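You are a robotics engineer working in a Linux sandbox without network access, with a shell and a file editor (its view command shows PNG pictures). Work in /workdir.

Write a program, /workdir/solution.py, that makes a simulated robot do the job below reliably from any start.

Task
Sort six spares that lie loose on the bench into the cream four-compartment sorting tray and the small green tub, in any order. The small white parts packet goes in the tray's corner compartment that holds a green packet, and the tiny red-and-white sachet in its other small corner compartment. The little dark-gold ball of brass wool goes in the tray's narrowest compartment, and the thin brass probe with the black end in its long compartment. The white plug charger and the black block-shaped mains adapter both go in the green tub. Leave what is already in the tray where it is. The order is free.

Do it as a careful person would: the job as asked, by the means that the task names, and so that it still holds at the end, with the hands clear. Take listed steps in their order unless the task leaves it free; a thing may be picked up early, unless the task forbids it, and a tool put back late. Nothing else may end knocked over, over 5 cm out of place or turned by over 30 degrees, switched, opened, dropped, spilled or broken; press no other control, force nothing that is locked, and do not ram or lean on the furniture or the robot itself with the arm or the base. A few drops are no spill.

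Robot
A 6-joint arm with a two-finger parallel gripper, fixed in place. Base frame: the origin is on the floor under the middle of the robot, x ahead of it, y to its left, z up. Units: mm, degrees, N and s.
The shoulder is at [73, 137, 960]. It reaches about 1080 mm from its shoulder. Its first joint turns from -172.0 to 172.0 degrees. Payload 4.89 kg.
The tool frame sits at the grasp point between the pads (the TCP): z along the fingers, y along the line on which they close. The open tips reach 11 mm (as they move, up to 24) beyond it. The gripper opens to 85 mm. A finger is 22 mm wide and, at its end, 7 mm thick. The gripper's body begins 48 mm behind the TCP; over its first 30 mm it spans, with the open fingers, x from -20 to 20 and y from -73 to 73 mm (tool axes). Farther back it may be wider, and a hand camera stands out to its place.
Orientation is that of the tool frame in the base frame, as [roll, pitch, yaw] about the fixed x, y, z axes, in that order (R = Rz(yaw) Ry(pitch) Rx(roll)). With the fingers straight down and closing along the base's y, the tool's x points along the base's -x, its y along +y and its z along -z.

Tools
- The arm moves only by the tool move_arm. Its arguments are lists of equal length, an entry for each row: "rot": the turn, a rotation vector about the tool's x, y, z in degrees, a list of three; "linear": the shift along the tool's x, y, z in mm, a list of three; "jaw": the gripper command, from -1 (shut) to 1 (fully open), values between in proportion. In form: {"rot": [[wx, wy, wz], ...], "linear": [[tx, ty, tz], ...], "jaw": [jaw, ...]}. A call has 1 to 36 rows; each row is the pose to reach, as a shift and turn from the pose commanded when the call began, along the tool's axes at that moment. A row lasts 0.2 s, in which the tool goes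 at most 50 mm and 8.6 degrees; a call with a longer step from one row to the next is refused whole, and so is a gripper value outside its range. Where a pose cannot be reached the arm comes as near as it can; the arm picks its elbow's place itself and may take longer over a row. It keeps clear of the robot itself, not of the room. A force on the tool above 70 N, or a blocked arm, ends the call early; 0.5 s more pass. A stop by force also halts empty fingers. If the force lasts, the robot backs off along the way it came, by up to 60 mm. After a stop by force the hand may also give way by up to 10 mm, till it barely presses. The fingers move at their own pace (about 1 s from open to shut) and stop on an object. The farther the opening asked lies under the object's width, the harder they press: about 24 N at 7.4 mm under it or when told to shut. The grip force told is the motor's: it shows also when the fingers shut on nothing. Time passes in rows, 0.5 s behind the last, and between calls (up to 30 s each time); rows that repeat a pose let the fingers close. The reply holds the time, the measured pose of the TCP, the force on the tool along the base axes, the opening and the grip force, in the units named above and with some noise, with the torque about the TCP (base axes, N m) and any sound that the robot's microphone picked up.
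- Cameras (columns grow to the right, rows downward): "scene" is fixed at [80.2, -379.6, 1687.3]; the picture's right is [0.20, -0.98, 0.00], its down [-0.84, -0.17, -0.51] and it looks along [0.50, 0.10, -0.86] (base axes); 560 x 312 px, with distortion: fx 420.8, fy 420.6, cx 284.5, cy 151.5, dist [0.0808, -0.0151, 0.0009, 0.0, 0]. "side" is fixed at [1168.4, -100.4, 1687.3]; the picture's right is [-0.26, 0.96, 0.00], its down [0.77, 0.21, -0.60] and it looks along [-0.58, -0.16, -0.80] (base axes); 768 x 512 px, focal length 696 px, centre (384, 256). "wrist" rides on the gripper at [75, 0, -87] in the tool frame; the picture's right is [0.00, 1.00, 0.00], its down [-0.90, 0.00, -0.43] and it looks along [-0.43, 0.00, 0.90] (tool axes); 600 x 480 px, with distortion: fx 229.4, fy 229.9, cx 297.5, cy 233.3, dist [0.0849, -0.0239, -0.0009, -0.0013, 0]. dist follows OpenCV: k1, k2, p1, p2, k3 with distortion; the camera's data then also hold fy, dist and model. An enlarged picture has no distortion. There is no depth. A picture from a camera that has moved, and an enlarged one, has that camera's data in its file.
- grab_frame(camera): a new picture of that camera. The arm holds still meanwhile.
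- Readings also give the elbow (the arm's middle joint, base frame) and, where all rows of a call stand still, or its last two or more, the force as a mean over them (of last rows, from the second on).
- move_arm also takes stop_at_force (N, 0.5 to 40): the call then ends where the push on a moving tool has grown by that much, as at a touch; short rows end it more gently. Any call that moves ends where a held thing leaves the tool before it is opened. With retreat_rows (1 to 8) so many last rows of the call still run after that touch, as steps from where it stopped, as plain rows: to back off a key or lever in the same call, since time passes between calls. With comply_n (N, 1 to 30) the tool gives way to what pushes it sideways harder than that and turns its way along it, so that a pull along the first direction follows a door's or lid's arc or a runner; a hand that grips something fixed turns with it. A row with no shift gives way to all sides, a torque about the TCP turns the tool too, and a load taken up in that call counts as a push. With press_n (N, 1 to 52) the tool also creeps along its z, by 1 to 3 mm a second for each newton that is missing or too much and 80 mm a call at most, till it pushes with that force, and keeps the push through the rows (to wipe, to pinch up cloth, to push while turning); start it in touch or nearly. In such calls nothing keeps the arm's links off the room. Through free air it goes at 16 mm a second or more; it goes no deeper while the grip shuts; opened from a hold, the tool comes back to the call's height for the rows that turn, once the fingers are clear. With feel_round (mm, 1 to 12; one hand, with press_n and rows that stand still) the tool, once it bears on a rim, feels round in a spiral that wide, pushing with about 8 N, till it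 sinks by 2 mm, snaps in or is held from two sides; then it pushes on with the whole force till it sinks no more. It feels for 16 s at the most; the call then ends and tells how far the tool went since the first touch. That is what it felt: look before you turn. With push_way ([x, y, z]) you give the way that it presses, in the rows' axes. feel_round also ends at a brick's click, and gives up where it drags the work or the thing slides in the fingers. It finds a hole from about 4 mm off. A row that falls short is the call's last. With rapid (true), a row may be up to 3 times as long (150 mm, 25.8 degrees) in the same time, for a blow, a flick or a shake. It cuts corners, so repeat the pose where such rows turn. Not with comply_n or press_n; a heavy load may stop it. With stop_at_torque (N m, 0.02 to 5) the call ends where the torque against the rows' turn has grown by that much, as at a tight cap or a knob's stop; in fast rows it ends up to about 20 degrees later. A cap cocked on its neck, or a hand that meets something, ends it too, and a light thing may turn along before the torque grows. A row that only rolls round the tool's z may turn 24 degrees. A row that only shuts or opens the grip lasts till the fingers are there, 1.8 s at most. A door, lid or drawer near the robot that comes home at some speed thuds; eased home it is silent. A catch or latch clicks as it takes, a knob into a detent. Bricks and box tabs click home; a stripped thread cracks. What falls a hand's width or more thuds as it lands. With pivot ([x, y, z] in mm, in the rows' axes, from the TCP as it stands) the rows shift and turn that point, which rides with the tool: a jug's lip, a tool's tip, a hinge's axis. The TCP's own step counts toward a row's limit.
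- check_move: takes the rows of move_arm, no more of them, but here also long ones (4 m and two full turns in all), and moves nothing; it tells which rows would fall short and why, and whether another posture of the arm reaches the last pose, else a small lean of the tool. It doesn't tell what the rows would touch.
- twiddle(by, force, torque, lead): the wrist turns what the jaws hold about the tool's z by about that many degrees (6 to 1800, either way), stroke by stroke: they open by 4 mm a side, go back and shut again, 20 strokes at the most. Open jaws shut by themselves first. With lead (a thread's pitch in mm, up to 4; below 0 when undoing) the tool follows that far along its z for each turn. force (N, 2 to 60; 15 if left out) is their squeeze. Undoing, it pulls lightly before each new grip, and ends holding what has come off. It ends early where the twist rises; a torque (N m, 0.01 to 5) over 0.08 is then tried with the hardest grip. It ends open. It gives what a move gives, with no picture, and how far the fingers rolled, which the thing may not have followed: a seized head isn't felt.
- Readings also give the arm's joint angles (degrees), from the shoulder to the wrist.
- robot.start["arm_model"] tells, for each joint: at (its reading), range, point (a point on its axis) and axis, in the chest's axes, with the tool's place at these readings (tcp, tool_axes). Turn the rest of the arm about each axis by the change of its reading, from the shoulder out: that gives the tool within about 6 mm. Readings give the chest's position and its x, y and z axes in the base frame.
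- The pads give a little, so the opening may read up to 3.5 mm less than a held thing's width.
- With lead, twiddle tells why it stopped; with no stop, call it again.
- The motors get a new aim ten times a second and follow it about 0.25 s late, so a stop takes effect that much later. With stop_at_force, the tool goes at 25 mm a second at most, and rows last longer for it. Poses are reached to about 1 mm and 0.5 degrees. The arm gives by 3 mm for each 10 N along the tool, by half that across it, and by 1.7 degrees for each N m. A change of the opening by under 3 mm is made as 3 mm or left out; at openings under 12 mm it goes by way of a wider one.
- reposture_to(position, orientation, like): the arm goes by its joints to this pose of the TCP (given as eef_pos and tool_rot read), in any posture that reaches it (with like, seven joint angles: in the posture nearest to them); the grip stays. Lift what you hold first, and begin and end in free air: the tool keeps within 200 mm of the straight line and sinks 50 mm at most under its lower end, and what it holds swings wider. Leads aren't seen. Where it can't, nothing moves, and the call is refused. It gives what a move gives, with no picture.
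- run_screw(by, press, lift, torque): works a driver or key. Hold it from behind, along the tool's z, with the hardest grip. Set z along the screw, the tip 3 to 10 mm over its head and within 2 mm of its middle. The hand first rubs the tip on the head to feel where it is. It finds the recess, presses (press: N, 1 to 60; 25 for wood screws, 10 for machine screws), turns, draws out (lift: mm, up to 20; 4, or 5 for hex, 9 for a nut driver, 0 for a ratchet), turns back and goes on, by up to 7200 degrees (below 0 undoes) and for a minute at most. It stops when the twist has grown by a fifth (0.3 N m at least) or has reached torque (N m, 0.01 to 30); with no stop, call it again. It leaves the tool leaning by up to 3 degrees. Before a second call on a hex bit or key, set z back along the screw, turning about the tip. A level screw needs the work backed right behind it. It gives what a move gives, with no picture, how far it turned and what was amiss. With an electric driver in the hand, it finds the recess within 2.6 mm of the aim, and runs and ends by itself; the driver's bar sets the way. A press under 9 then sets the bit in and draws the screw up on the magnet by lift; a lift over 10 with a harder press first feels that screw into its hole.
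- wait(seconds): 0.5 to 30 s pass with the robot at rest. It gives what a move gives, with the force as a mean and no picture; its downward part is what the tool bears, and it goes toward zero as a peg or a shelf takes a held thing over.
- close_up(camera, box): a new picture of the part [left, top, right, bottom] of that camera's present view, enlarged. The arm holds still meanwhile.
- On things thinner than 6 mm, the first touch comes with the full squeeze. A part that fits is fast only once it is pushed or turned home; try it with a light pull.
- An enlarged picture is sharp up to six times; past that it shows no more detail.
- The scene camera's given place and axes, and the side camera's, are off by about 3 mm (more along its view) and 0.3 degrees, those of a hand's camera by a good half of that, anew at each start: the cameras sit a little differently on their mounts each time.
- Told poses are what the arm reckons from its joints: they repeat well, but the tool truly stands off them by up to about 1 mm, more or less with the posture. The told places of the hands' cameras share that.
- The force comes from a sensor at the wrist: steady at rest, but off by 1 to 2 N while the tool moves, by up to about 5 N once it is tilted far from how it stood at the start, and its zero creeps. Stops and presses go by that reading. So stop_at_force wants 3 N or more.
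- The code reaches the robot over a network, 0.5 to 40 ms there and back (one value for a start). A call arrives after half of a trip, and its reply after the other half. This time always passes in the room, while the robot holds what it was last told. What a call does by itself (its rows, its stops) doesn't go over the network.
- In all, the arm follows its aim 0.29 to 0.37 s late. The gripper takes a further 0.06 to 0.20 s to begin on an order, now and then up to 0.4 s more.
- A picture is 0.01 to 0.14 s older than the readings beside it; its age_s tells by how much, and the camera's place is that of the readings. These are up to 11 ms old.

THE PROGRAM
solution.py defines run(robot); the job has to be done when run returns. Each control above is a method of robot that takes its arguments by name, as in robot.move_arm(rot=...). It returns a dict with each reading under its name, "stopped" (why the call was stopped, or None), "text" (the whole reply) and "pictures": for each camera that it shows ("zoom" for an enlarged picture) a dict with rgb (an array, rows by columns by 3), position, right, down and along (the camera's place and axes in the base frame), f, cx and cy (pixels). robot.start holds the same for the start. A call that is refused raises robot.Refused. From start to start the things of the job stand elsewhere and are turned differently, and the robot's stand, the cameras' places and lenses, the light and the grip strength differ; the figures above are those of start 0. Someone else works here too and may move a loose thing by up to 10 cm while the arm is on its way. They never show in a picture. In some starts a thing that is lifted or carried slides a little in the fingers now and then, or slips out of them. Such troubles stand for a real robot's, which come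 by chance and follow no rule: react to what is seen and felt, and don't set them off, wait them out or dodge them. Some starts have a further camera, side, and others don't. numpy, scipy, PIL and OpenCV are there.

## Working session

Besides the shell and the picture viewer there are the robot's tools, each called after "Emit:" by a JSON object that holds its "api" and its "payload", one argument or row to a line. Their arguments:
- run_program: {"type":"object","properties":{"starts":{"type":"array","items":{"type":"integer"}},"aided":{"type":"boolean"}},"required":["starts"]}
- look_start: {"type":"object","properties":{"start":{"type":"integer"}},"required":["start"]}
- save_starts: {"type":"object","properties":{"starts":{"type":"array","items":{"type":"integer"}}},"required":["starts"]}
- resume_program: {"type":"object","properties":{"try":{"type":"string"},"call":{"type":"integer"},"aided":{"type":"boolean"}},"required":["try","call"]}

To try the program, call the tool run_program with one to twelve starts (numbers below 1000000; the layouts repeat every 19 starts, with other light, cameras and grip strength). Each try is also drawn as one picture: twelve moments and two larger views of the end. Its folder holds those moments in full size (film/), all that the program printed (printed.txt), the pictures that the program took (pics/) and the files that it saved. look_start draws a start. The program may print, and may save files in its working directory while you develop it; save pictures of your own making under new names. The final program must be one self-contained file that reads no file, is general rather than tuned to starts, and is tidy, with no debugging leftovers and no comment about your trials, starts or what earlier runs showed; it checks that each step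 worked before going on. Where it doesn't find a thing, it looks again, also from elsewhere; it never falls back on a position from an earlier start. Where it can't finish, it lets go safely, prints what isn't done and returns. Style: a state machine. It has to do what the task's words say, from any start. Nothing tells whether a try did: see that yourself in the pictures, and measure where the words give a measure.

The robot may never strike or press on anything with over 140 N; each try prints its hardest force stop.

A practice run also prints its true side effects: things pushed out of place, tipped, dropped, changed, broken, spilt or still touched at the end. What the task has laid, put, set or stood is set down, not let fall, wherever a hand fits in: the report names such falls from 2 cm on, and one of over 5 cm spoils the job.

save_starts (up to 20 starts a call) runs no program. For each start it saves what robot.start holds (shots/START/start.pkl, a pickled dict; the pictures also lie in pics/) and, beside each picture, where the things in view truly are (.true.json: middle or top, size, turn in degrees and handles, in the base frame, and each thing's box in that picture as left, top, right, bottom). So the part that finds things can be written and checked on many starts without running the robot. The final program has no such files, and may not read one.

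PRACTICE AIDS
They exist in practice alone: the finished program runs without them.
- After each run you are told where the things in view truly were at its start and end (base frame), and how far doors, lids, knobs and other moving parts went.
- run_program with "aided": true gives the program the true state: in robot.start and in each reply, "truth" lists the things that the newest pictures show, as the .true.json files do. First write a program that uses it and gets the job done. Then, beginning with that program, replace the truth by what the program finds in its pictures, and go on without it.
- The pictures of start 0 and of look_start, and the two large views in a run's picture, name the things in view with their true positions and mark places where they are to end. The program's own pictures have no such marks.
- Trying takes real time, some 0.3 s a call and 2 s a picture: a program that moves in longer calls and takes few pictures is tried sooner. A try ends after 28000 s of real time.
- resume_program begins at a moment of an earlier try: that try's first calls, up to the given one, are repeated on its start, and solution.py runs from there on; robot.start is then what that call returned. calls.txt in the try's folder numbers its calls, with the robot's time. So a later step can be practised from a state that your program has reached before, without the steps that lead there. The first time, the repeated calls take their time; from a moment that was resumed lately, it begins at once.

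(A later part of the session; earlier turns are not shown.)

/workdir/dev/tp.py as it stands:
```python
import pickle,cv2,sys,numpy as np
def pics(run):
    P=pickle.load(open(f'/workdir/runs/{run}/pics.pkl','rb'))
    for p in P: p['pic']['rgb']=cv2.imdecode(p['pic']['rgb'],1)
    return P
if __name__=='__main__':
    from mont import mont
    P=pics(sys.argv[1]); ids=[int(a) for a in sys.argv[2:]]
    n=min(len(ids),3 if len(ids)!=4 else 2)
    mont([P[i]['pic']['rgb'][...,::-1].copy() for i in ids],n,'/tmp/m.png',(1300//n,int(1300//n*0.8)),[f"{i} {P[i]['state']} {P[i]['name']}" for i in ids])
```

```bash
cd /workdir; cat dev/p5_job.py dev/p6_debug.py
```

```text
# ---------------------------------------------------------------- the job

CAMERA_BEHIND = 75.0                # the camera rides this far behind the TCP's axis
CLOSE_BOX = [150, 10, 450, 250]     # parts of its picture that the fingers leave free
TRAY_BOX = [120, 0, 480, 250]
TUB_SPARES = ("adapter", "charger")
MOST_TRIES = 7                      # grasps for one spare
MOST_SEARCHES = 6                   # searches for one thing
MOST_STEPS = 400


class State(Enum):
    SURVEY = auto()
    CALIBRATE = auto()
    MAP_TRAY = auto()
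    CHOOSE = auto()
    SEARCH = auto()
    LOOK = auto()
    GRASP = auto()
    CARRY = auto()
    SET_DOWN = auto()
    CHECK = auto()
    MAKE_ROOM = auto()
    RECOVER = auto()
    FINAL_CHECK = auto()
    FINISH = auto()


@dataclass(frozen=True)
class Hold:
    """A thing in the fingers: its middle in the tool's frame, and its yaw from the tool's heading."""
    thing: Thing
    grasp: Grasp
    middle: np.ndarray
    turn: float


class Job:
    """The state machine. Each state is the method of its name, and returns the next state."""

    def __init__(self, robot):
        self.robot = robot
        self.arm = Arm(robot)
        self.white = white_balance(robot.start["pictures"]["wrist"])
        self.camera_shift = np.zeros(3)                 # the camera's mounting error, in the tool's frame
        self.wide_views = []
        self.sightings = {name: [] for name in KINDS}   # where each thing may be, best first
        self.tray = self.tub = None
        self.taken = self.compartment = None            # the tray's full cells; each spare's compartment
        self.sorted = {}                                # the spares that were seen in their places
        self.tries = dict.fromkeys(SPARES, 0)
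        self.searches = dict.fromkeys(KINDS, 0)
        self.last_place = {}
        self.name = self.hold = self.goal = None        # the spare in work, its hold and where it goes

    def run(self):
        state = State.SURVEY
        for _ in range(MOST_STEPS):
            if state is State.FINISH:
                break
            try:
                state = getattr(self, state.name.lower())()
            except (Slipped, Blocked, self.robot.Refused) as trouble:
                print(f"{state.name}: {type(trouble).__name__} {trouble}")
                state = State.FINISH if state is State.RECOVER else State.RECOVER
        self.finish()

    # -------- looking

    def snap(self, box=None):
        if box is None:
            picture = self.robot.grab_frame(camera="wrist")["pictures"]["wrist"]
        else:
            picture = self.robot.close_up(camera="wrist", box=box)["pictures"]["zoom"]
        return View(picture, self.white, self.arm.axes @ self.camera_shift, self.hold is not None)

    def look_at(self, xy, height, heading, ahead, box=None, lean=UPRIGHT):
        """A view from a height over the bench, with xy so far ahead of the point under the camera."""
        position = at_height(xy + (CAMERA_BEHIND - ahead) * unit(heading), BENCH + height)
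        for _ in range(20):
            if np.hypot(*position[:2]) < 750 or self.arm.reaches(position, lean):
                break
            position[:2] -= 15 * unit(bearing(position))
        self.arm.travel(position, wrist_heading(heading, position), lean, None if self.hold else 85)
        return self.snap(box)

    def wide_look(self, xy, names, height=330, tipped=0.0):
        """Looks over the bench from above a place and notes where the named things may be."""
        outward = bearing(xy)
        view = self.look_at(xy, height, outward, 0, lean=tipped * unit(outward))
        self.wide_views.append(view)
        for name in names:
            found = find(view, name, xy + 80 * unit(outward), 1.35 * height, least=0.5)
            self.sightings[name] = distinct(self.sightings[name] + [t for t in found if self.believable(view, t)])

    def believable(self, view, thing):
        """A thing has bench about it, unless it is seen very clearly near where it last was."""
        ring = thing.xy + (np.hypot(*thing.size[:2]) / 2 + 10) * unit(np.arange(0, 360, 10.0))
        if bench_share(view, ring[None])[0] > 0.35:
            return True
        return thing.score > 0.85 and np.linalg.norm(thing.xy - self.last_place.get(thing.name, np.inf)) < 130

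    def sweep(self, names, shift=0.0):
        """Looks over the bench, fanning out from where the scene camera aims, till all are clearly seen."""
        scene = self.robot.start["pictures"]["scene"]
        aim = scene["position"] + scene["along"] * (BENCH - scene["position"][2]) / scene["along"][2]
        far, near = (690, 10), (480, 0)
        for (radius, tipped), side in ((far, 9), (far, -9), (near, -9), (near, 9), (far, -26), (far, 26),
                                       (near, 30), (near, -30)):
            self.wide_look(radius * unit(bearing(aim) + side + shift), names, tipped=tipped)
            names = [name for name in names if not self.sightings[name] or self.sightings[name][0].score < 0.9]
            if not names:
                break

    def refit(self, view, container, radius=130):
        """The tray or the tub as this view shows it, at or near its known place, or None."""
        found = [fit(view, container, whole=False)]
        if found[0].score < 0.75:
            found = find(view, container.name, container.xy, radius)
        if not found:
            return None
        return replace(found[0], yaw=container.yaw + wrap(found[0].yaw - container.yaw, 180))

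    def view_of(self, container):
        """Looks into the tray or the tub; gives the view and where the container now is (or None)."""
        for attempt in range(3):
            heading = wrist_heading(container.yaw + 90, container.xy, 180)
            if container.name == "tray":
                view = self.look_at(container.xy, 200, heading, 35 + 20 * attempt, TRAY_BOX)
            else:
                view = self.look_at(container.xy, 115, heading, 20 + 15 * attempt, CLOSE_BOX)
            found = self.refit(view, container)
            if found is not None and np.linalg.norm(found.xy - container.xy) < 20:
                return view, found
            if found is None:
                self.sightings[container.name] = []
                self.wide_look(container.xy - 70 * unit(bearing(container.xy) + 60 * (attempt - 1)), [container.name])
                found = next(iter(self.sightings[container.name]), container)
            container = replace(found, yaw=container.yaw + wrap(found.yaw - container.yaw, 180))
        return view, None

    def inspect(self, name):
        """Measures the container of this spare anew and gives the view into it."""
        container = self.tub if name in TUB_SPARES else self.tray
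        view, found = self.view_of(container)
        setattr(self, container.name, found or container)
        return view

    def find_inside(self, view, name, container):
        """The best sighting of a spare in a container, where it may also lie on something, or None."""
        best = None
        for base in (FLOOR, FLOOR + 9, FLOOR + 20):
            for thing in find(view, name, container.xy, np.hypot(*container.size[:2]) / 2, base, least=0.5):
                if self.container_of(thing) is container and (best is None or thing.score > best.score + 0.1):
                    best = thing
            if best is not None and best.score > 0.8:
                break
        return best

    # -------- what is known

    def container_of(self, thing):
        for container in (self.tray, self.tub):
            if box_distance(container.to_own(thing.xy), np.array(container.size[:2]) / 2) < 0:
                return container
        return None

    def in_place(self, thing):
        """Whether a spare lies wholly within the walls that it belongs in."""
        ends = thing.to_base(np.array([[-0.4, 0], [0, 0], [0.4, 0]]) * thing.size[0])
        if thing.name in TUB_SPARES:
            return box_distance(self.tub.to_own(ends), TUB_INSIDE).max() < 0
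        return room_in(self.compartment[thing.name], self.tray.to_own(ends)).min() > 0

    def obstacles(self, but):
        things = [self.tray, self.tub] + [self.sorted.get(name) or next(iter(self.sightings[name]), None)
                                          for name in SPARES if name != but]
        return np.vstack([raised_edges(thing) for thing in things if thing is not None])

    def adapter_side(self):
        """The direction along the tub toward the adapter's end, which is the far one unless it lies otherwise."""
        way = unit(self.tub.yaw)
        adapter = self.sorted.get("adapter")
        toward = self.tub.xy if adapter is None else adapter.xy - self.tub.xy + 3 * unit(bearing(self.tub.xy))
        return way if way @ toward > 0 else -way

    def room_for_charger(self):
        """How far from the tub's middle, toward the adapter's end, the adapter begins."""
        adapter, way = self.sorted.get("adapter"), self.adapter_side()
        if adapter is None:
            return TUB_INSIDE[0]
        half = np.abs(axes(adapter.yaw) @ way) @ (np.array(adapter.size[:2]) / 2)
        return (adapter.xy - self.tub.xy) @ way - half

    # -------- states: getting to know the bench

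    def survey(self):
        if self.arm.position[2] < BENCH + 310:
            self.arm.to_height(BENCH + 310)
        while not (self.sightings["tray"] and self.sightings["tub"]):
            if self.searches["tray"] == 3:
                return State.FINISH
            self.sweep(list(KINDS), shift=(0, 8, -8)[self.searches["tray"]])
            self.searches["tray"] += 1
        self.tray, self.tub = self.sightings["tray"][0], self.sightings["tub"][0]
        return State.CALIBRATE

    def calibrate(self):
        """Finds the camera's mounting error from how the tub seems to move as the hand goes round it."""
        _, tub = self.view_of(self.tub)
        if tub is None:
            self.sightings["tub"] = []
            return State.SURVEY
        for _ in range(2):
            equations, places = [], []
            for turn, ahead in ((-80, 10), (0, 60), (0, 0), (80, 10)):
                view = self.look_at(tub.xy, 125, bearing(tub.xy) + turn, ahead, CLOSE_BOX)
                found = self.refit(view, tub)
                if found is not None:
                    tub = found
                    slant = (tub.xy - view.position[:2]) / (view.position[2] - BENCH - tub.size[2])
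                    equations.append(np.c_[np.eye(2), -np.c_[np.eye(2), slant] @ self.arm.axes])
                    places.append(tub.xy)
            if len(places) == 4:
                matrix, seen = np.vstack(equations), np.concatenate(places)
                answer = np.linalg.lstsq(matrix, seen, rcond=None)[0]
                if np.abs(matrix @ answer - seen).max() < 1.5 and np.abs(answer[2:]).max() < 9:
                    self.camera_shift = self.camera_shift + answer[2:]
                    tub = replace(tub, xy=answer[:2])
                    break
        self.tub = tub
        return State.MAP_TRAY

    def map_tray(self):
        view, tray = self.view_of(self.tray)
        if tray is not None:
            self.tray = facing_dividers(view, tray)
            self.taken, self.compartment = tray_contents(view, self.tray)
        if self.compartment is None:
            self.sightings["tray"] = []
            return State.SURVEY
        return State.CHOOSE

    # -------- states: one spare

    def choose(self):
        """Takes the spare that lies freest. The adapter goes into the tub before the charger."""
        left = [name for name in SPARES if name not in self.sorted and self.tries[name] < MOST_TRIES
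                and (self.sightings[name] or self.searches[name] < MOST_SEARCHES)]
        if not left:
            return State.FINAL_CHECK
        unseen = [name for name in left if not self.sightings[name] and self.searches[name] < 3]
        if "adapter" in left and "charger" in left:
            left.remove("charger")
        seen = [name for name in left if self.sightings[name]]
        if unseen or not seen:
            self.name = (unseen or left)[0]
            return State.SEARCH
        self.name = min(seen, key=lambda name: int(plan_grasp(self.sightings[name][0], self.obstacles(name)).cost)
                        + self.tries[name] // 2)
        return State.LOOK

    def search(self):
        """Looks for a spare about its last place, in the containers, and then all over the bench."""
        name, round_ = self.name, self.searches[self.name]
        self.searches[name] += 1
        if name in self.last_place:
            place = self.last_place[name]
            for side in (90, -90):
                stand = place - 50 * unit(bearing(place)) + 50 * unit(bearing(place) + side + 50 * round_)
                self.wide_look(stand, [name], height=220)
                if self.sightings[name] and self.sightings[name][0].score > 0.8:
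                    return State.CHOOSE
        for spare in sorted(("adapter", "probe"), key=lambda spare: (spare in TUB_SPARES) != (name in TUB_SPARES)):
            view = self.inspect(spare)
            thing = self.find_inside(view, name, self.tub if spare in TUB_SPARES else self.tray)
            if thing is not None:
                self.sightings[name] = [thing]
                return State.CHOOSE
        self.sweep([name], shift=(4, -4, 0)[round_ % 3])
        return State.CHOOSE

    def look(self):
        """Measures the chosen spare from close by, in the hand's shade where the bench does not glare."""
        name = self.name
        guess = self.sightings[name][0]
        self.last_place.setdefault(name, guess.xy)
        for turn, ahead in ((0, 35), (0, 55), (70, 35), (-70, 20)):
            heading = bearing(guess.xy) if name == "ball" else wrist_heading(guess.yaw, guess.xy, 180)
            view = self.look_at(guess.xy, 92, heading + turn, ahead, CLOSE_BOX)
            container = self.container_of(guess)
            found = [self.find_inside(view, name, container)] if container else find(view, name, guess.xy, 110, least=0.7)
            if not found or found[0] is None:
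                continue
            thing, moved = found[0], np.linalg.norm(found[0].xy - guess.xy)
            guess = thing
            if moved > 25:
                continue
            self.sightings[name], self.last_place[name] = [thing], thing.xy
            if self.in_place(thing):
                return State.CHECK
            self.note_neighbours(view, thing)
            return State.GRASP
        self.sightings[name] = self.sightings[name][1:]
        return State.CHOOSE

    def note_neighbours(self, view, thing):
        for name in SPARES:
            if name != thing.name and name not in self.sorted:
                found = find(view, name, thing.xy, 100, least=0.85)
                if found and self.container_of(found[0]) is None:
                    self.sightings[name] = found[:1]

    def grasp(self):
        arm, name = self.arm, self.name
< truncated lines 316-325 >
...   arm.settle(at_height(xy, BENCH + 75), heading, lean)
        free_force, thin = arm.upward_force, GRIP_HEIGHT[name] < 2
        touched = arm.lower(at_height(xy, low + 5), heading, lean, step=3.5)
        if not touched:
            touched = arm.lower(at_height(xy, low - 4 * thin), heading, lean, step=1.2)
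        tips = arm.position[2] - tip_reach(grasp.opening)
        if touched and tips > thing.base + 0.5 * thing.size[2]:
            print(f"a finger came down on something beside the {name}")
            arm.to_height(BENCH + 90)
            return State.CHOOSE
        if name == "sachet":
            taken = arm.pinch(grasp.width, free_force)
        else:
            if touched:
                arm.to_height(arm.position[2] + tip_reach(grasp.width) - tip_reach(grasp.opening) + 0.5)
            arm.grip(0)
            taken = grasp.width - 5 < arm.gap < grasp.width + 3
        if not taken:
            print(f"the fingers shut to {arm.gap:.1f} mm, not on the {name}")
            arm.grip(max(grasp.opening, arm.gap + 6))
            arm.to_height(BENCH + 90)
            return State.CHOOSE
        middle = arm.axes.T @ (at_height(thing.xy, thing.base + thing.size[2] / 2) - arm.position)
        turn = 0.0 if name == "ball" else wrap(thing.yaw - heading)
        self.hold = Hold(thing, grasp, middle * [1, 0, 1], turn)
        arm.held_width = grasp.width
        self.sightings[name] = []
        return State.CARRY

    def lean_for(self, position):
        """The least outward lean with which the hand reaches a place."""
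        for tipped in range(0, 21, 3):
            lean = tipped * unit(bearing(position))
            if np.hypot(*position[:2]) < 800 or self.arm.reaches(position, lean):
                break
        return lean

    def plan_goal(self):
        """Where the held spare is to lie: its middle's xy, the tool's heading and lean, and the floor."""
        hold, name, lean = self.hold, self.name, UPRIGHT
        if hold.grasp.crosswise:
            xy = open_ground(self.wide_views, hold.thing.xy, self.obstacles(name))
            return (hold.thing.xy if xy is None else xy), self.arm.posture()[0], lean, BENCH
        if name == "adapter":
            way = self.adapter_side()
            xy = self.tub.xy + 9 * way
            heading = wrist_heading(bearing(way) + 90, xy, 180)
        elif name == "charger":
            # The tub is too short for both to lie flat, so the prongs go up on to the adapter.
            way, free = self.adapter_side(), self.room_for_charger()
            xy = self.tub.xy + way * min((free - TUB_INSIDE[0]) / 2, -9)
            heading = wrist_heading(bearing(way) - hold.turn, xy)
            lean = way * np.interp(free, (-10, 3, 25, 30), (55, CHARGER_TILT, CHARGER_TILT, 0))
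        else:
            spot, yaw = free_spot(self.compartment[name], self.taken, hold.thing, hold.grasp)
            xy = self.tray.to_base(spot)
            heading = wrist_heading(self.tray.yaw + yaw, xy, 180)
            lean = self.lean_for(at_height(xy, BENCH + 70))
        return xy, heading, lean, FLOOR

    def tool_position(self, xy, bottom, heading, lean):
        """Where the TCP is when the held thing's middle is over xy and its lowest point at this height."""
        turn, (length, width, height) = attitude(heading, lean), self.hold.thing.size
        core = np.array([length, width, height]) / 2 - min(KINDS[self.name].bevel, height / 2)
        if self.hold.grasp.crosswise:
            core = core[[1, 0, 2]]
        drop = np.abs(turn[2]) @ core + min(KINDS[self.name].bevel, height / 2)
        return at_height(xy, bottom + drop) - turn @ self.hold.middle

    def carry(self):
        """Carries the spare low over the bench to the container, and makes sure of where that stands."""
        arm, name = self.arm, self.name
        xy, heading, lean, floor = self.plan_goal()
        start = self.hold.thing.xy
        gate = xy
        if floor == FLOOR and name not in TUB_SPARES:
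            along = np.clip(self.tray.to_own(xy)[0], -75, 65)
            gate = self.tray.to_base([along, self.tray.size[1] / 2 + 45])
            if self.container_of(self.hold.thing) is self.tray:
                gate = start
        route = np.linspace(start, gate, 30)
        over_tub = box_distance(self.tub.to_own(route), np.array(self.tub.size[:2]) / 2).min() < 60
        bottom = BENCH + (49 if over_tub else 38)
        arm.to_height(arm.position[2] + bottom - self.hold.thing.base, step=20)
        if gate is not xy:
            arm.move(self.tool_position(gate, bottom, heading, UPRIGHT), heading, UPRIGHT, step=30)
            bottom = BENCH + 38
        level = UPRIGHT if name == "charger" else lean
        arm.move(self.tool_position(xy, bottom, heading, level), heading, level, step=30)
        if floor == FLOOR:
            container = self.tub if name in TUB_SPARES else self.tray
            seen = fit(self.snap(), container, whole=False)
            if seen.score < 0.6 or np.linalg.norm(seen.xy - container.xy) > 5:
                self.inspect(name)
                now = self.tub if name in TUB_SPARES else self.tray
                if name == "charger" and "adapter" in self.sorted:
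                    adapter = self.sorted["adapter"]
                    self.sorted["adapter"] = replace(adapter, xy=now.to_base(container.to_own(adapter.xy)),
                                                     yaw=adapter.yaw + now.yaw - container.yaw)
                xy, heading, lean, floor = self.plan_goal()
                arm.move(self.tool_position(xy, BENCH + 49, heading, lean), heading, lean, step=30)
        self.goal = xy, heading, lean, floor
        return State.SET_DOWN

    def set_down(self):
        """Lowers the spare till it rests, lets it go and draws the hand back."""
        arm = self.arm
        xy, heading, lean, floor = self.goal
        above = self.tool_position(xy, floor + (42 if self.name in TUB_SPARES else 32), heading, lean)
        rest = self.tool_position(xy, floor, heading, lean)
        arm.move(above, heading, lean)
        arm.settle(above, heading, lean)
        if not arm.lower(rest + [0, 0, 8], heading, lean, step=3.0):
            arm.lower(rest - [0, 0, 4], heading, lean, step=1.0)
        if arm.position[2] > rest[2] + 16 and self.tries[self.name] < MOST_TRIES:
            print(f"the {self.name} met something on its way down")
            self.tries[self.name] += 1
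            arm.move(above)
            if floor == FLOOR:
                self.inspect(self.name)
            self.goal = self.plan_goal()
            return State.SET_DOWN
        thing = self.hold.thing
        self.let_go()
        if floor == BENCH:
            self.sightings[self.name] = [replace(thing, xy=xy, base=BENCH)]
            return State.LOOK
        return State.CHECK

    def let_go(self):
        arm = self.arm
        self.last_place[self.name] = arm.position[:2]
        arm.grip(max(self.hold.grasp.width + RELEASE_PLAY, 14))
        self.hold = None
        arm.move(arm.position - 45 * arm.axes[:, 2], step=8)

    def check(self):
        """Looks whether the spare lies in its place."""
        name = self.name
        for _ in range(2):
            view = self.inspect(name)
            thing = self.find_inside(view, name, self.tub if name in TUB_SPARES else self.tray)
            if thing is not None:
                break
        if thing is None or not self.in_place(thing):
            print(f"the {name} is not seen in its place")
            self.tries[name] += thing is None
            self.sightings[name] = [] if thing is None else [thing]
            return State.CHOOSE
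        self.sorted[name], self.sightings[name] = thing, []
        if name == "adapter" and "charger" not in self.sorted and self.tries[name] < MOST_TRIES:
            far_end = self.room_for_charger() + 2 * np.abs(axes(thing.yaw) @ self.adapter_side()) @ footprint(thing)
            if far_end < TUB_INSIDE[0] - 4:
                return State.MAKE_ROOM
        return State.CHOOSE

    def make_room(self):
        """Slides the adapter to the tub's end with the shut fingers."""
        arm, adapter, way = self.arm, self.sorted["adapter"], self.adapter_side()
        self.tries["adapter"] += 1
        face = self.room_for_charger()
        depth = 2 * np.abs(axes(adapter.yaw) @ way) @ footprint(adapter)
        across = np.clip((adapter.xy - self.tub.xy) @ unit(bearing(way) + 90), -12, 12) * unit(bearing(way) + 90)
        begin = self.tub.xy + across + way * max(face - FINGER_BACK - 5, FINGER_BACK + 2 - TUB_INSIDE[0])
        end = self.tub.xy + across + way * (TUB_INSIDE[0] - depth - FINGER_BACK)
        heading, low = wrist_heading(bearing(way) + 90, begin, 180), FLOOR + 4 + tip_reach(0)
        arm.travel(at_height(begin, BENCH + 75), heading, opening=0)
        arm.grip(0)
        if not arm.lower(at_height(begin, low), heading, UPRIGHT, step=3.5):
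            arm.move(at_height(end, low), heading, UPRIGHT, step=1.5, guarded=True)
            arm.move(arm.position - np.append(4 * way, 0))
        arm.to_height(BENCH + 90, step=15)
        del self.sorted["adapter"]
        return State.CHECK

    # -------- states: trouble and the end

    def recover(self):
        """After a slip or a stopped move: lays down what is still held, and rises to look again."""
        arm = self.arm
        if self.hold is not None:
            arm.held_width = None
            if arm.gap > 2 and arm.squeeze > 1.2:
                self.lay_down()
            else:
                self.last_place[self.name], self.hold = arm.position[:2], None
            self.searches[self.name] = 0
        arm.to_height(max(arm.position[2] + 10, BENCH + 100), step=15)
        return State.CHOOSE if self.compartment else State.SURVEY

    def lay_down(self):
        """Puts the held spare back where it was taken from."""
        arm, thing = self.arm, self.hold.thing
        heading = wrist_heading(thing.yaw - self.hold.turn, thing.xy)
        arm.travel(self.tool_position(thing.xy, BENCH + 60, heading, UPRIGHT), heading)
        arm.lower(self.tool_position(thing.xy, BENCH - 3, heading, UPRIGHT), heading, UPRIGHT, step=1.5)
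        self.let_go()

    def final_check(self):
        """Looks once more whether all that was sorted still lies in its place."""
        missing = []
        for names in (TUB_SPARES, tuple(self.compartment)):
            view = self.inspect(names[0])
            for name in (name for name in names if name in self.sorted):
                thing = self.find_inside(view, name, self.tub if name in TUB_SPARES else self.tray)
                if thing is None or not self.in_place(thing):
                    missing.append(name)
        for name in missing:
            self.sightings[name] = [self.sorted.pop(name)]
            self.tries[name] += 1
        return State.CHOOSE if missing else State.FINISH

    def finish(self):
        try:
            if self.hold is not None:
                self.arm.held_width = None
                self.lay_down()
            if self.arm.position[2] < BENCH + 150:
                self.arm.to_height(BENCH + 150)
        except (Blocked, self.robot.Refused) as trouble:
            print(f"could not draw back: {trouble}")
        left = [name for name in SPARES if name not in self.sorted]
        print(f"not done: {', '.join(left)}" if left else "all six spares are sorted")


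def run(robot):
    Job(robot).run()


# ---- development wrapper
import pickle, time, traceback
_TN={'charger':'plug charger','adapter':'mains adapter','probe':'brass probe','ball':'brass wool ball','sachet':'paste sachet','packet':'narrow parts packet'}
class _Spy:
    def __init__(s,r): s.r=r; s.start=r.start; s.Refused=r.Refused; s.T={t['name']:t for t in r.start.get('truth',[])}; s.lines=[]; s.pics=[]; s.job=None; s.state=''; s.n=0
    def __getattr__(s,name):
        def call(**k):
            r=getattr(s.r,name)(**k); s.n+=1
            s.T.update({t['name']:t for t in r.get('truth',[])})
            j=s.job
            if name=='move_arm':
                t=s.T.get(_TN.get(j.name),{}); rel=''
                if t and j.hold is not None:
                    R=Rotation.from_euler('xyz',r['tool_rot'],degrees=True).as_matrix(); rel=' inhand %s tilt %s'%((R.T@(np.array(t['centre'])-r['eef_pos'])).round(0),t['tilt'])
                s.lines.append('  %d t%.0f mv%d%s %s g%.1f F%s%s %s'%(s.n,r['clock'],len(k['jaw']),'G' if 'stop_at_force' in k else '',r['eef_pos'],r['finger_gap'],r['ft_force'],rel,(r['stopped'] or '')[:110]+' '+str({a:b for a,b in r.items() if 'sound' in a or 'hear' in a} or '')))
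            elif name=='check_move': s.lines.append('  %d check %s'%(s.n,r['text'][:70]))
            else:
                p=dict(list(r['pictures'].values())[0]); p['rgb']=cv2.imencode('.png',p['rgb'])[1]
                s.pics.append(dict(n=s.n,state=s.state,name=j.name,pic=p,truth=dict(s.T),pose=(j.arm.position,j.arm.axes),shift=j.arm.axes@j.camera_shift,hold=j.hold is not None,white=j.white))
                s.lines.append('  %d pic %d'%(s.n,len(s.pics)-1))
            return r
        return call
def _f(t): return None if t is None else '%s(%.1f,%.1f,y%.0f,h%d,b%d,s%.2f)'%(t.name,*t.xy,t.yaw,t.size[2],t.base,t.score)
def run(robot):
    global print
    spy=_Spy(robot); job=Job(spy); spy.job=job; real=print
    def say(*a): spy.lines.append('!! '+' '.join(map(str,a)))
    print=say
    def hook(name):
        f=getattr(job,name)
        def g():
            spy.state=name; t0=time.process_time(); spy.lines.append('%s %s'%(name.upper(),job.name))
            r=f(); x=''
            if name=='survey': x=' '.join(' '.join(map(_f,v)) or n+':none' for n,v in job.sightings.items())
            if name=='calibrate': x='%s %s'%(job.camera_shift.round(1),_f(job.tub))
            if name=='map_tray': x='%s %s'%(_f(job.tray),job.compartment)
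            if name in('look','search'): t=spy.T.get(_TN[job.name],{}); x='%s true %s %s'%([_f(t) for t in job.sightings[job.name]],t.get('centre'),t.get('yaw'))
            if name=='grasp' and job.hold: g_=job.hold.grasp; x='along %.0f open %.0f cross %s cost %.1f mid %s'%(g_.along,g_.opening,g_.crosswise,g_.cost,job.hold.middle.round(1))
            if name=='carry': x=str([np.round(v,1) for v in job.goal])
            if name=='check': t=spy.T.get(_TN[job.name],{}); x='%s true %s %s t%s; %s %s'%(_f(job.sorted.get(job.name)),t.get('centre'),t.get('yaw'),t.get('tilt'),_f(job.tub),_f(job.tray))
            if x: spy.lines.append('=> %s [cpu %.1f]'%(x,time.process_time()-t0))
            return r
        setattr(job,name,g)
    for st in State:
        if hasattr(job,st.name.lower()): hook(st.name.lower())
    try: job.run()
    except Exception: say(traceback.format_exc())
    print=real
    open('trace.txt','w').write('\n'.join(spy.lines)+'\n'); pickle.dump(spy.pics,open('pics.pkl','wb'))
    print('; '.join(l[3:] for l in spy.lines if l.startswith('!!'))[-700:])
```

```bash
cd /workdir; sed -n 255,280p dev/p5_job.py; cat dev/exp1.py; cat dev/sm.py dev/ev.py dev/sh.py; ls runs
```

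```text
        seen = [name for name in left if self.sightings[name]]
        if unseen or not seen:
            self.name = (unseen or left)[0]
            return State.SEARCH
        self.name = min(seen, key=lambda name: int(plan_grasp(self.sightings[name][0], self.obstacles(name)).cost)
                        + self.tries[name] // 2)
        return State.LOOK

    def search(self):
        """Looks for a spare about its last place, in the containers, and then all over the bench."""
        name, round_ = self.name, self.searches[self.name]
        self.searches[name] += 1
        if name in self.last_place:
            place = self.last_place[name]
            for side in (90, -90):
                stand = place - 50 * unit(bearing(place)) + 50 * unit(bearing(place) + side + 50 * round_)
                self.wide_look(stand, [name], height=220)
                if self.sightings[name] and self.sightings[name][0].score > 0.8:
                    return State.CHOOSE
        for spare in sorted(("adapter", "probe"), key=lambda spare: (spare in TUB_SPARES) != (name in TUB_SPARES)):
            view = self.inspect(spare)
            thing = self.find_inside(view, name, self.tub if spare in TUB_SPARES else self.tray)
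            if thing is not None:
                self.sightings[name] = [thing]
                return State.CHOOSE
        self.sweep([name], shift=(4, -4, 0)[round_ % 3])

def run(robot):
    arm=Arm(robot); L=[]
    def T():
        r=robot.grab_frame(camera='wrist'); 
        return {t['name']:t for t in r['truth']}.get('paste sachet')
    def rel():
        t={t['name']:t for t in arm.reading.get('truth',[])}.get('paste sachet')
        s='%.1f/%.1fN z%.1f F%.0f'%(arm.gap,arm.reading['finger_force'],arm.position[2]-750,arm.reading['ft_force'][2])+(' STOP' if arm.reading['stopped'] else '')
        return s+(' h%d t%d'%(t['centre'][2]-752,t['tilt']) if t else '')
    def still(n,**k): arm.reading=robot.move_arm(**arm.rows([(arm.position,arm.axes)]*n),**k)
    t={t['name']:t for t in robot.start.get('truth',[])}.get('paste sachet') or dict(centre=[518,-104,752],yaw=-20)
    home=np.array(t['centre'][:2]); w=16
    for k,(press,close) in enumerate(EXPS):
        xy=np.array(t['centre'][:2]); h=wrist_heading(t['yaw'],xy,180)
        arm.travel(at_height(xy+30*unit(h),BENCH+100),h,opening=26)
        t=T() or t; xy=np.array(t['centre'][:2])-0.5; h=wrist_heading(t['yaw'],xy,180)
        arm.move(at_height(xy,BENCH+30),h,UPRIGHT); arm.settle(at_height(xy,BENCH+30),h)
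        arm.lower(at_height(xy,BENCH+20),h,UPRIGHT,step=1.2)
        arm.grip(20.5); P={'press_n':press} if press else {}
        if press: still(5,**P)
        S=['F%.1f'%arm.upward_force]
        arm.opening=close; still(8,**P); S.append(rel())
        try:
            stage='lift'; arm.move(arm.position+[0,0,5],step=2); arm.reading=robot.wait(seconds=2); S.append(rel())
            arm.move(arm.position+[0,0,10],step=5)
            stage='shake'
            for s in (1,-1,1,-1): arm.move(arm.position+[20*s,-20*s,0],h+30*(s>0),UPRIGHT,step=30)
            arm.reading=robot.wait(seconds=8)
            S.append('END '+rel())
            arm.move(at_height(home,BENCH+tip_reach(w)+1),h,UPRIGHT,step=10)
        except Blocked as x: S.append('LOST '+stage)
        arm.grip(26)
        L.append(f'p{press} c{close}: '+' | '.join(S))
        open('trace.txt','w').write('\n'.join(L)+'\n')
        arm.to_height(BENCH+100); t=T() or t
EXPS=[(0,15.0),(2,15.0),(4,15.0),(2,13)]*3
import sys,glob,re
for f in sorted(glob.glob(f'/workdir/runs/{sys.argv[1]}_start*/trace.txt'),key=lambda f:int(f.split('start')[1].split('/')[0])):
    L=open(f).read().split('\n'); out=[]; 
    for l in L:
        if l and not l.startswith((' ','=>','!!')) and l.split()[0].isupper():
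            w=l.split(); 
            if w[0] not in('CHOOSE',): out.append({'SURVEY':'Sv','CALIBRATE':'Cal','MAP_TRAY':'Map','LOOK':'| '+w[-1][:3]+' L','GRASP':'G','CARRY':'C','SET_DOWN':'D','CHECK':'K','MAKE_ROOM':'M','SEARCH':'| '+w[-1][:3]+' SEARCH'}.get(w[0],w[0]))
        elif l.startswith('!!'): out.append('['+l[3:60]+']')
        elif 'heard' in l: out.append('(%s)'%l.split("'heard':")[1][:12])
    print(f.split('/')[3],' '.join(out))
import sys,glob,time
for f in ('p1_head','p2_see','p3_plan'): exec(open(f'/workdir/dev/{f}.py').read())
from tp import pics
TN={'charger':'plug charger','adapter':'mains adapter','probe':'brass probe','ball':'brass wool ball','sachet':'paste sachet','packet':'narrow parts packet'}
def view(p): return View(p['pic'],p['white'],p['shift'],p['hold'])
def runs(pat): return [f.split('/')[-2] for f in sorted(glob.glob(f'/workdir/runs/{pat}*/pics.pkl'))]
def truth(p,n):
    t=p['truth'].get(TN.get(n))
    if n=='tray':
        t=p['truth'].get('front middle compartment'); y=t['yaw']+180; c=np.array(t.get('centre',t.get('top')))[:2]
        return Thing(n,c+2*unit(y)-40*unit(y+90),y,KINDS[n].sizes[0])
    if n=='tub':
        t=p['truth'].get('green tub'); return Thing(n,np.array(t.get('centre',t.get('top')))[:2],t['yaw'],KINDS[n].sizes[0])
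    if t is None: return None
    c=np.array(t['centre'][:2]); y=t['yaw']; sz=KINDS[n].sizes[0]
    if n=='charger': c=c-9*unit(y)
    return Thing(n,c,y,sz,t['foot_top_z'][0])
import sys,cv2
from tp import pics
from mont import mont
ims=[];lab=[];C={}
for a in sys.argv[1:]:
    r,i=a.split(':'); r=r[:3]+'_start'+r[3:]
    if r not in C: C[r]=pics(r)
    p=C[r][int(i)]; ims.append(p['pic']['rgb'][...,::-1].copy()); lab.append(f"{a} {p['state']} {p['name']}")
n=min(len(ims),3 if len(ims)!=4 else 2); mont(ims,n,'/tmp/m.png',(1400//n,int(1400//n*.8)),lab)
002_start0
003_start20
003_start22
003_start23
003_start26
003_start27
003_start33
004_start0
005_start0
006_start0
007_start0
008_start0
008_start1
009_start1
009_start2
010_start0
010_start1
010_start2
010_start3
010_start4
010_start5
011_start1
012_start3
```

View /workdir/start0/pics/000_side.png

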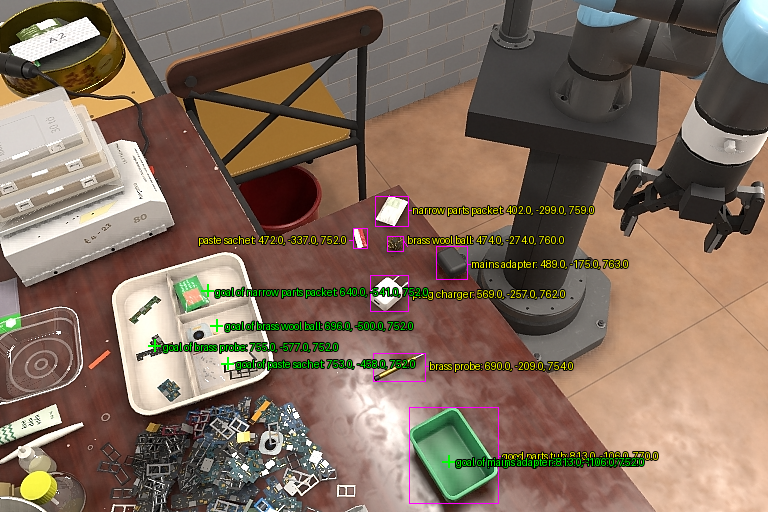

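```bash
cd /workdir; grep -n "def grasp" -A 18 dev/p5_job.py; cat runs/011_start1/trace.txt; cat runs/012_start3/trace.txt; python3 dev/sm.py 010 2>/dev/null; cat dev/ev1.py
```

```text
314:    def grasp(self):
315-        arm, name = self.arm, self.name
316-        thing = self.sightings[name][0]
317-        self.tries[name] += 1
318-        grasp = plan_grasp(thing, self.obstacles(name))
319-        xy = thing.xy + grasp.along * unit(grasp.heading)
320-        heading = wrist_heading(grasp.heading, xy, 180)
321-        low = thing.base + GRIP_HEIGHT[name] + tip_reach(grasp.width)
322-        lean = self.lean_for(at_height(xy, BENCH + 75))
323-        xy = xy - np.radians(lean) * 20
324-        arm.move(at_height(xy, BENCH + 75), heading, lean, grasp.opening)
325-        arm.settle(at_height(xy, BENCH + 75), heading, lean)
326-        free_force, thin = arm.upward_force, GRIP_HEIGHT[name] < 2
327-        touched = arm.lower(at_height(xy, low + 5), heading, lean, step=3.5)
328-        if not touched:
329-            touched = arm.lower(at_height(xy, low - 4 * thin), heading, lean, step=1.2)
330-        tips = arm.position[2] - tip_reach(grasp.opening)
331-        if touched and tips > thing.base + 0.5 * thing.size[2]:
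332-            print(f"a finger came down on something beside the {name}")
p0 c15.0: F1.2 | 14.8/0.4N z25.0 F1 h0 t180 | 14.8/0.1N z28.9 F0 h0 t180 | END 14.4/0.1N z39.0 F-0 h0 t180
p2 c15.0: F0.5 | 15.9/2.6N z24.7 F3 h0 t180 | 15.9/2.7N z28.8 F-0 h4 t180 | END 15.9/2.9N z39.2 F-0 h15 t180
p4 c15.0: F3.4 | 15.9/1.5N z24.5 F1 STOP h0 t180 | 15.9/1.4N z29.9 F0 h5 t180 | END 15.2/0.0N z39.7 F0 h0 t180
p2 c13: F3.4 | 15.9/15.0N z24.6 F3 h0 t180 | 15.9/16.2N z28.6 F-0 h4 t180 | END 15.9/15.7N z39.2 F0 h15 t180
p0 c15.0: F1.2 | 15.5/5.7N z25.7 F3 h1 t175 | 15.9/0.0N z29.1 F0 | END 15.9/0.1N z39.6 F0
p2 c15.0: F3.1 | 15.9/2.1N z24.6 F2 STOP h0 t179 | 15.9/2.3N z28.8 F-0 h5 t179 | END 15.9/1.4N z39.3 F0 h15 t179
p4 c15.0: F5.9 | 15.9/2.4N z24.8 F0 STOP h0 t180 | 15.9/2.0N z29.7 F-0 h6 t180 | END 15.9/1.6N z39.6 F0 h15 t180
p2 c13: F0.3 | 15.9/17.3N z24.7 F3 h0 t180 | 15.9/17.6N z28.5 F-0 h4 t180 | LOST shake
p0 c15.0: F1.3 | 15.9/0.8N z24.9 F1 h0 t179 | 15.9/1.8N z29.1 F0 h4 t177 | END 15.2/0.0N z39.4 F0 h0 t180
p2 c15.0: F3.1 | 15.9/3.9N z24.8 F3 h1 t178 | 15.9/3.7N z28.6 F0 h4 t178 | END 15.9/3.2N z38.9 F0 h15 t177
p4 c15.0: F3.2 | 15.9/7.5N z25.0 F3 h0 t180 | 15.9/7.5N z28.7 F-0 h4 t180 | END 15.9/7.6N z38.4 F0 h14 t180
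p2 c13: F3.1 | 15.9/16.9N z24.5 F3 h0 t180 | 15.9/17.0N z28.7 F-0 h4 t180 | END 15.9/16.7N z39.1 F0 h15 t179
p0 c15.0: F0.5 | 14.4/0.0N z24.4 F2 h0 t0 | 14.4/0.0N z28.7 F-1 h0 t0 | END 14.4/0.0N z38.7 F-0 h0 t0
p2 c15.0: F2.6 | 15.9/3.0N z24.2 F3 h1 t0 | 15.9/3.2N z28.2 F-1 h5 t0 | END 15.9/3.1N z38.6 F-1 h15 t0
p4 c15.0: F3.0 | 15.6/2.7N z24.3 F3 h0 t0 | 15.6/2.5N z28.3 F-1 h4 t0 | END 15.6/2.6N z37.9 F-1 h14 t0
p2 c13: F-0.1 | 15.3/17.3N z24.1 F3 h0 t0 | 15.3/17.1N z28.7 F-1 h5 t0 | LOST shake
p0 c15.0: F0.6 | 15.9/3.2N z24.4 F0 h1 t2 | 15.9/2.6N z28.5 F-0 h5 t2 | END 15.9/2.5N z38.7 F-1 h15 t1
p2 c15.0: F2.6 | 15.6/2.6N z24.2 F2 h1 t1 | 15.6/2.9N z28.2 F-1 h5 t1 | END 15.6/2.4N z38.6 F-0 h15 t2
p4 c15.0: F2.5 | 15.6/12.9N z24.2 F6 h1 t2 | 15.6/13.2N z27.1 F-0 h3 t2 | END 14.4/0.1N z37.3 F-0 h6 t69
p2 c13: F2.3 | 15.3/18.2N z24.3 F2 h0 t0 | 15.3/17.7N z28.5 F-1 h5 t0 | END 15.3/17.2N z38.7 F-0 h15 t0
p0 c15.0: F0.2 | 15.6/10.7N z24.4 F-0 h0 t0 | 15.3/11.5N z28.2 F-1 h5 t0 | END 15.3/10.2N z39.2 F-1 h15 t1
p2 c15.0: F2.5 | 15.6/13.2N z24.4 F3 h1 t1 | 15.6/12.8N z27.7 F-1 h4 t1 | END 15.6/12.7N z38.3 F-0 h15 t2
p4 c15.0: F2.9 | 15.6/0.8N z24.2 F6 h0 t0 | 15.9/1.2N z27.5 F-1 h4 t0 | END 15.9/0.9N z37.7 F-1 h14 t3
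p2 c13: F2.7 | 15.9/20.3N z24.4 F-0 h1 t2 | 15.9/19.8N z28.6 F-0 h5 t2 | END 15.9/19.9N z39.1 F-0 h16 t2
010_start0 Sv Cal Map | ada L G C D K M K | sac L G C D K | pro L G C D K | bal L G [the fingers shut to 0.0 mm, not on the ball] | bal L G C D K | pac L G C D K [the packet is not seen in its place] | pac SEARCH | cha L | cha L G C D K | pac L G [a finger came down on something beside the packet] | pac L G [a finger came down on something beside the packet] | pac L G [the fingers shut to 0.0 mm, not on the packet] | pac L G [the fingers shut to 0.0 mm, not on the packet] | pac L | pac SEARCH | pac L G [the fingers shut to 0.0 mm, not on the packet] FINAL_CHECK FINISH [not done: packet]
010_start1 Sv Cal Map | ada L G C D K M K | cha L G C D K | pac L G C D K | sac L G C D K [the sachet is not seen in its place] | sac SEARCH | pro L G C D K | bal L G C D K | sac L G [the fingers shut to 12.9 mm, not on the sachet] | sac L G C [CARRY: Slipped ] RECOVER | sac SEARCH | sac L G C D K FINAL_CHECK FINISH [all six spares are sorted]
010_start2 Sv Cal Map | ada L G C D K M K | cha L G C D K | pac L G C D K | sac L G C D K | pro L G C D K | bal L G C D K FINAL_CHECK FINISH [all six spares are sorted]
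010_start3 Sv Cal Map | ada L G C D K M K | cha L G C D K | pac L G C D K | sac L G C D K | pro L G C D K | bal L G C D K FINAL_CHECK FINISH [all six spares are sorted]
010_start4 Sv Cal Map | pac L G [the fingers shut to 0.0 mm, not on the packet] | pac L | pac SEARCH | pac L G C D K | sac L G C D K | pro L G C D K | bal L G C D K | ada L G C D K M K | cha L | cha SEARCH | cha L G C D K FINAL_CHECK FINISH [all six spares are sorted]
010_start5 Sv Cal Map | ada L G C D K M K | cha L G [the fingers shut to 0.0 mm, not on the charger] | cha L | cha SEARCH | cha L G C D K | pac L G C D K | sac L G C D K | pro L G C D K | bal L G C D K FINAL_CHECK FINISH [all six spares are sorted]
from ev import *
from multiprocessing import Pool
import collections
names=sys.argv[2].split(',') if len(sys.argv)>2 else SPARES
def job(r):
    P=pics(r); out=[]
    for i,p in enumerate(P):
        if p['hold']: continue
        v=view(p); high=v.position[2]>1030 and p['pic']['rgb'].shape[0]==480
        if high and p['state']!='survey': continue
        if not high and p['state'] not in('look','check','final_check','map_tray'): continue
        tray,tub=truth(p,'tray'),truth(p,'tub')
        for n in names:
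            t=truth(p,n)
            if t is None: continue
            if high: 
                c=v.position[:2]+80*unit(bearing(v.position)); F=find(v,n,c,440,least=.5,possible=on_bench); mode='wide'; R=440
                #_share(v,(f.xy+(np.hypot(*f.size[:2])/2+10)*unit(np.arange(0,360,10.)))[None])[0]>.35]
            elif p['state']=='look': c=p['pose'][0][:2]-40*unit(bearing(-p['pose'][1][:,0])); R=110; F=find(v,n,c,R,least=.6); mode='look'
            else:
                k=tray if v.position[2]>1000 else tub; c=k.xy; R=np.hypot(*k.size[:2])/2; mode='in_'+k.name
                F=[]
                for b in (FLOOR,FLOOR+9,FLOOR+20): F+=[f for f in find(v,n,c,R,b,least=.5) if box_distance(k.to_own(f.xy),np.array(k.size[:2])/2)<0]
                F=distinct(F)
            corners=t.to_base(np.array([[1,1],[1,-1],[-1,1],[-1,-1]])*(np.array(t.size[:2])/2+5))
            vis=v.sample(v.rgb,at_height(corners,t.base+t.size[2]/2)[None])[1].all() and np.linalg.norm(t.xy-c)<R
            inside=[k.name for k in (tray,tub) if box_distance(k.to_own(t.xy),np.array(k.size[:2])/2)<0]
            if mode.startswith('in_'): vis=vis and inside==[mode[3:]]
            elif inside: vis=False
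            hit=[f for f in F if np.linalg.norm(f.xy-t.xy)<14]
            if vis: out.append((n,mode,'hit' if hit else 'miss',r[:3]+r[9:],i,hit[0].score if hit else 0))
            for f in F:
                if np.linalg.norm(f.xy-t.xy)>=14: out.append((n,mode,'false',r[:3]+r[9:],i,f.score))
    return out
if __name__=='__main__':
    O=sum(Pool(2).map(job,sum([runs(a) for a in sys.argv[1].split(',')],[])),[])
    G=collections.defaultdict(list)
    for o in O: G[o[:2]].append(o[2:])
    for k in sorted(G):
        g=G[k]; h=[x[3] for x in g if x[0]=='hit']; m=[x for x in g if x[0]=='miss']; f=sorted([x for x in g if x[0]=='false'],key=lambda x:-x[3])
        print(k,'hits',len(h),np.percentile(h,[0,10,50]).round(2) if h else '','miss',len(m),['%s:%d'%x[1:3] for x in m[:4]],'false',len(f),['%s:%d:%.2f'%x[1:] for x in f[:4]])
```

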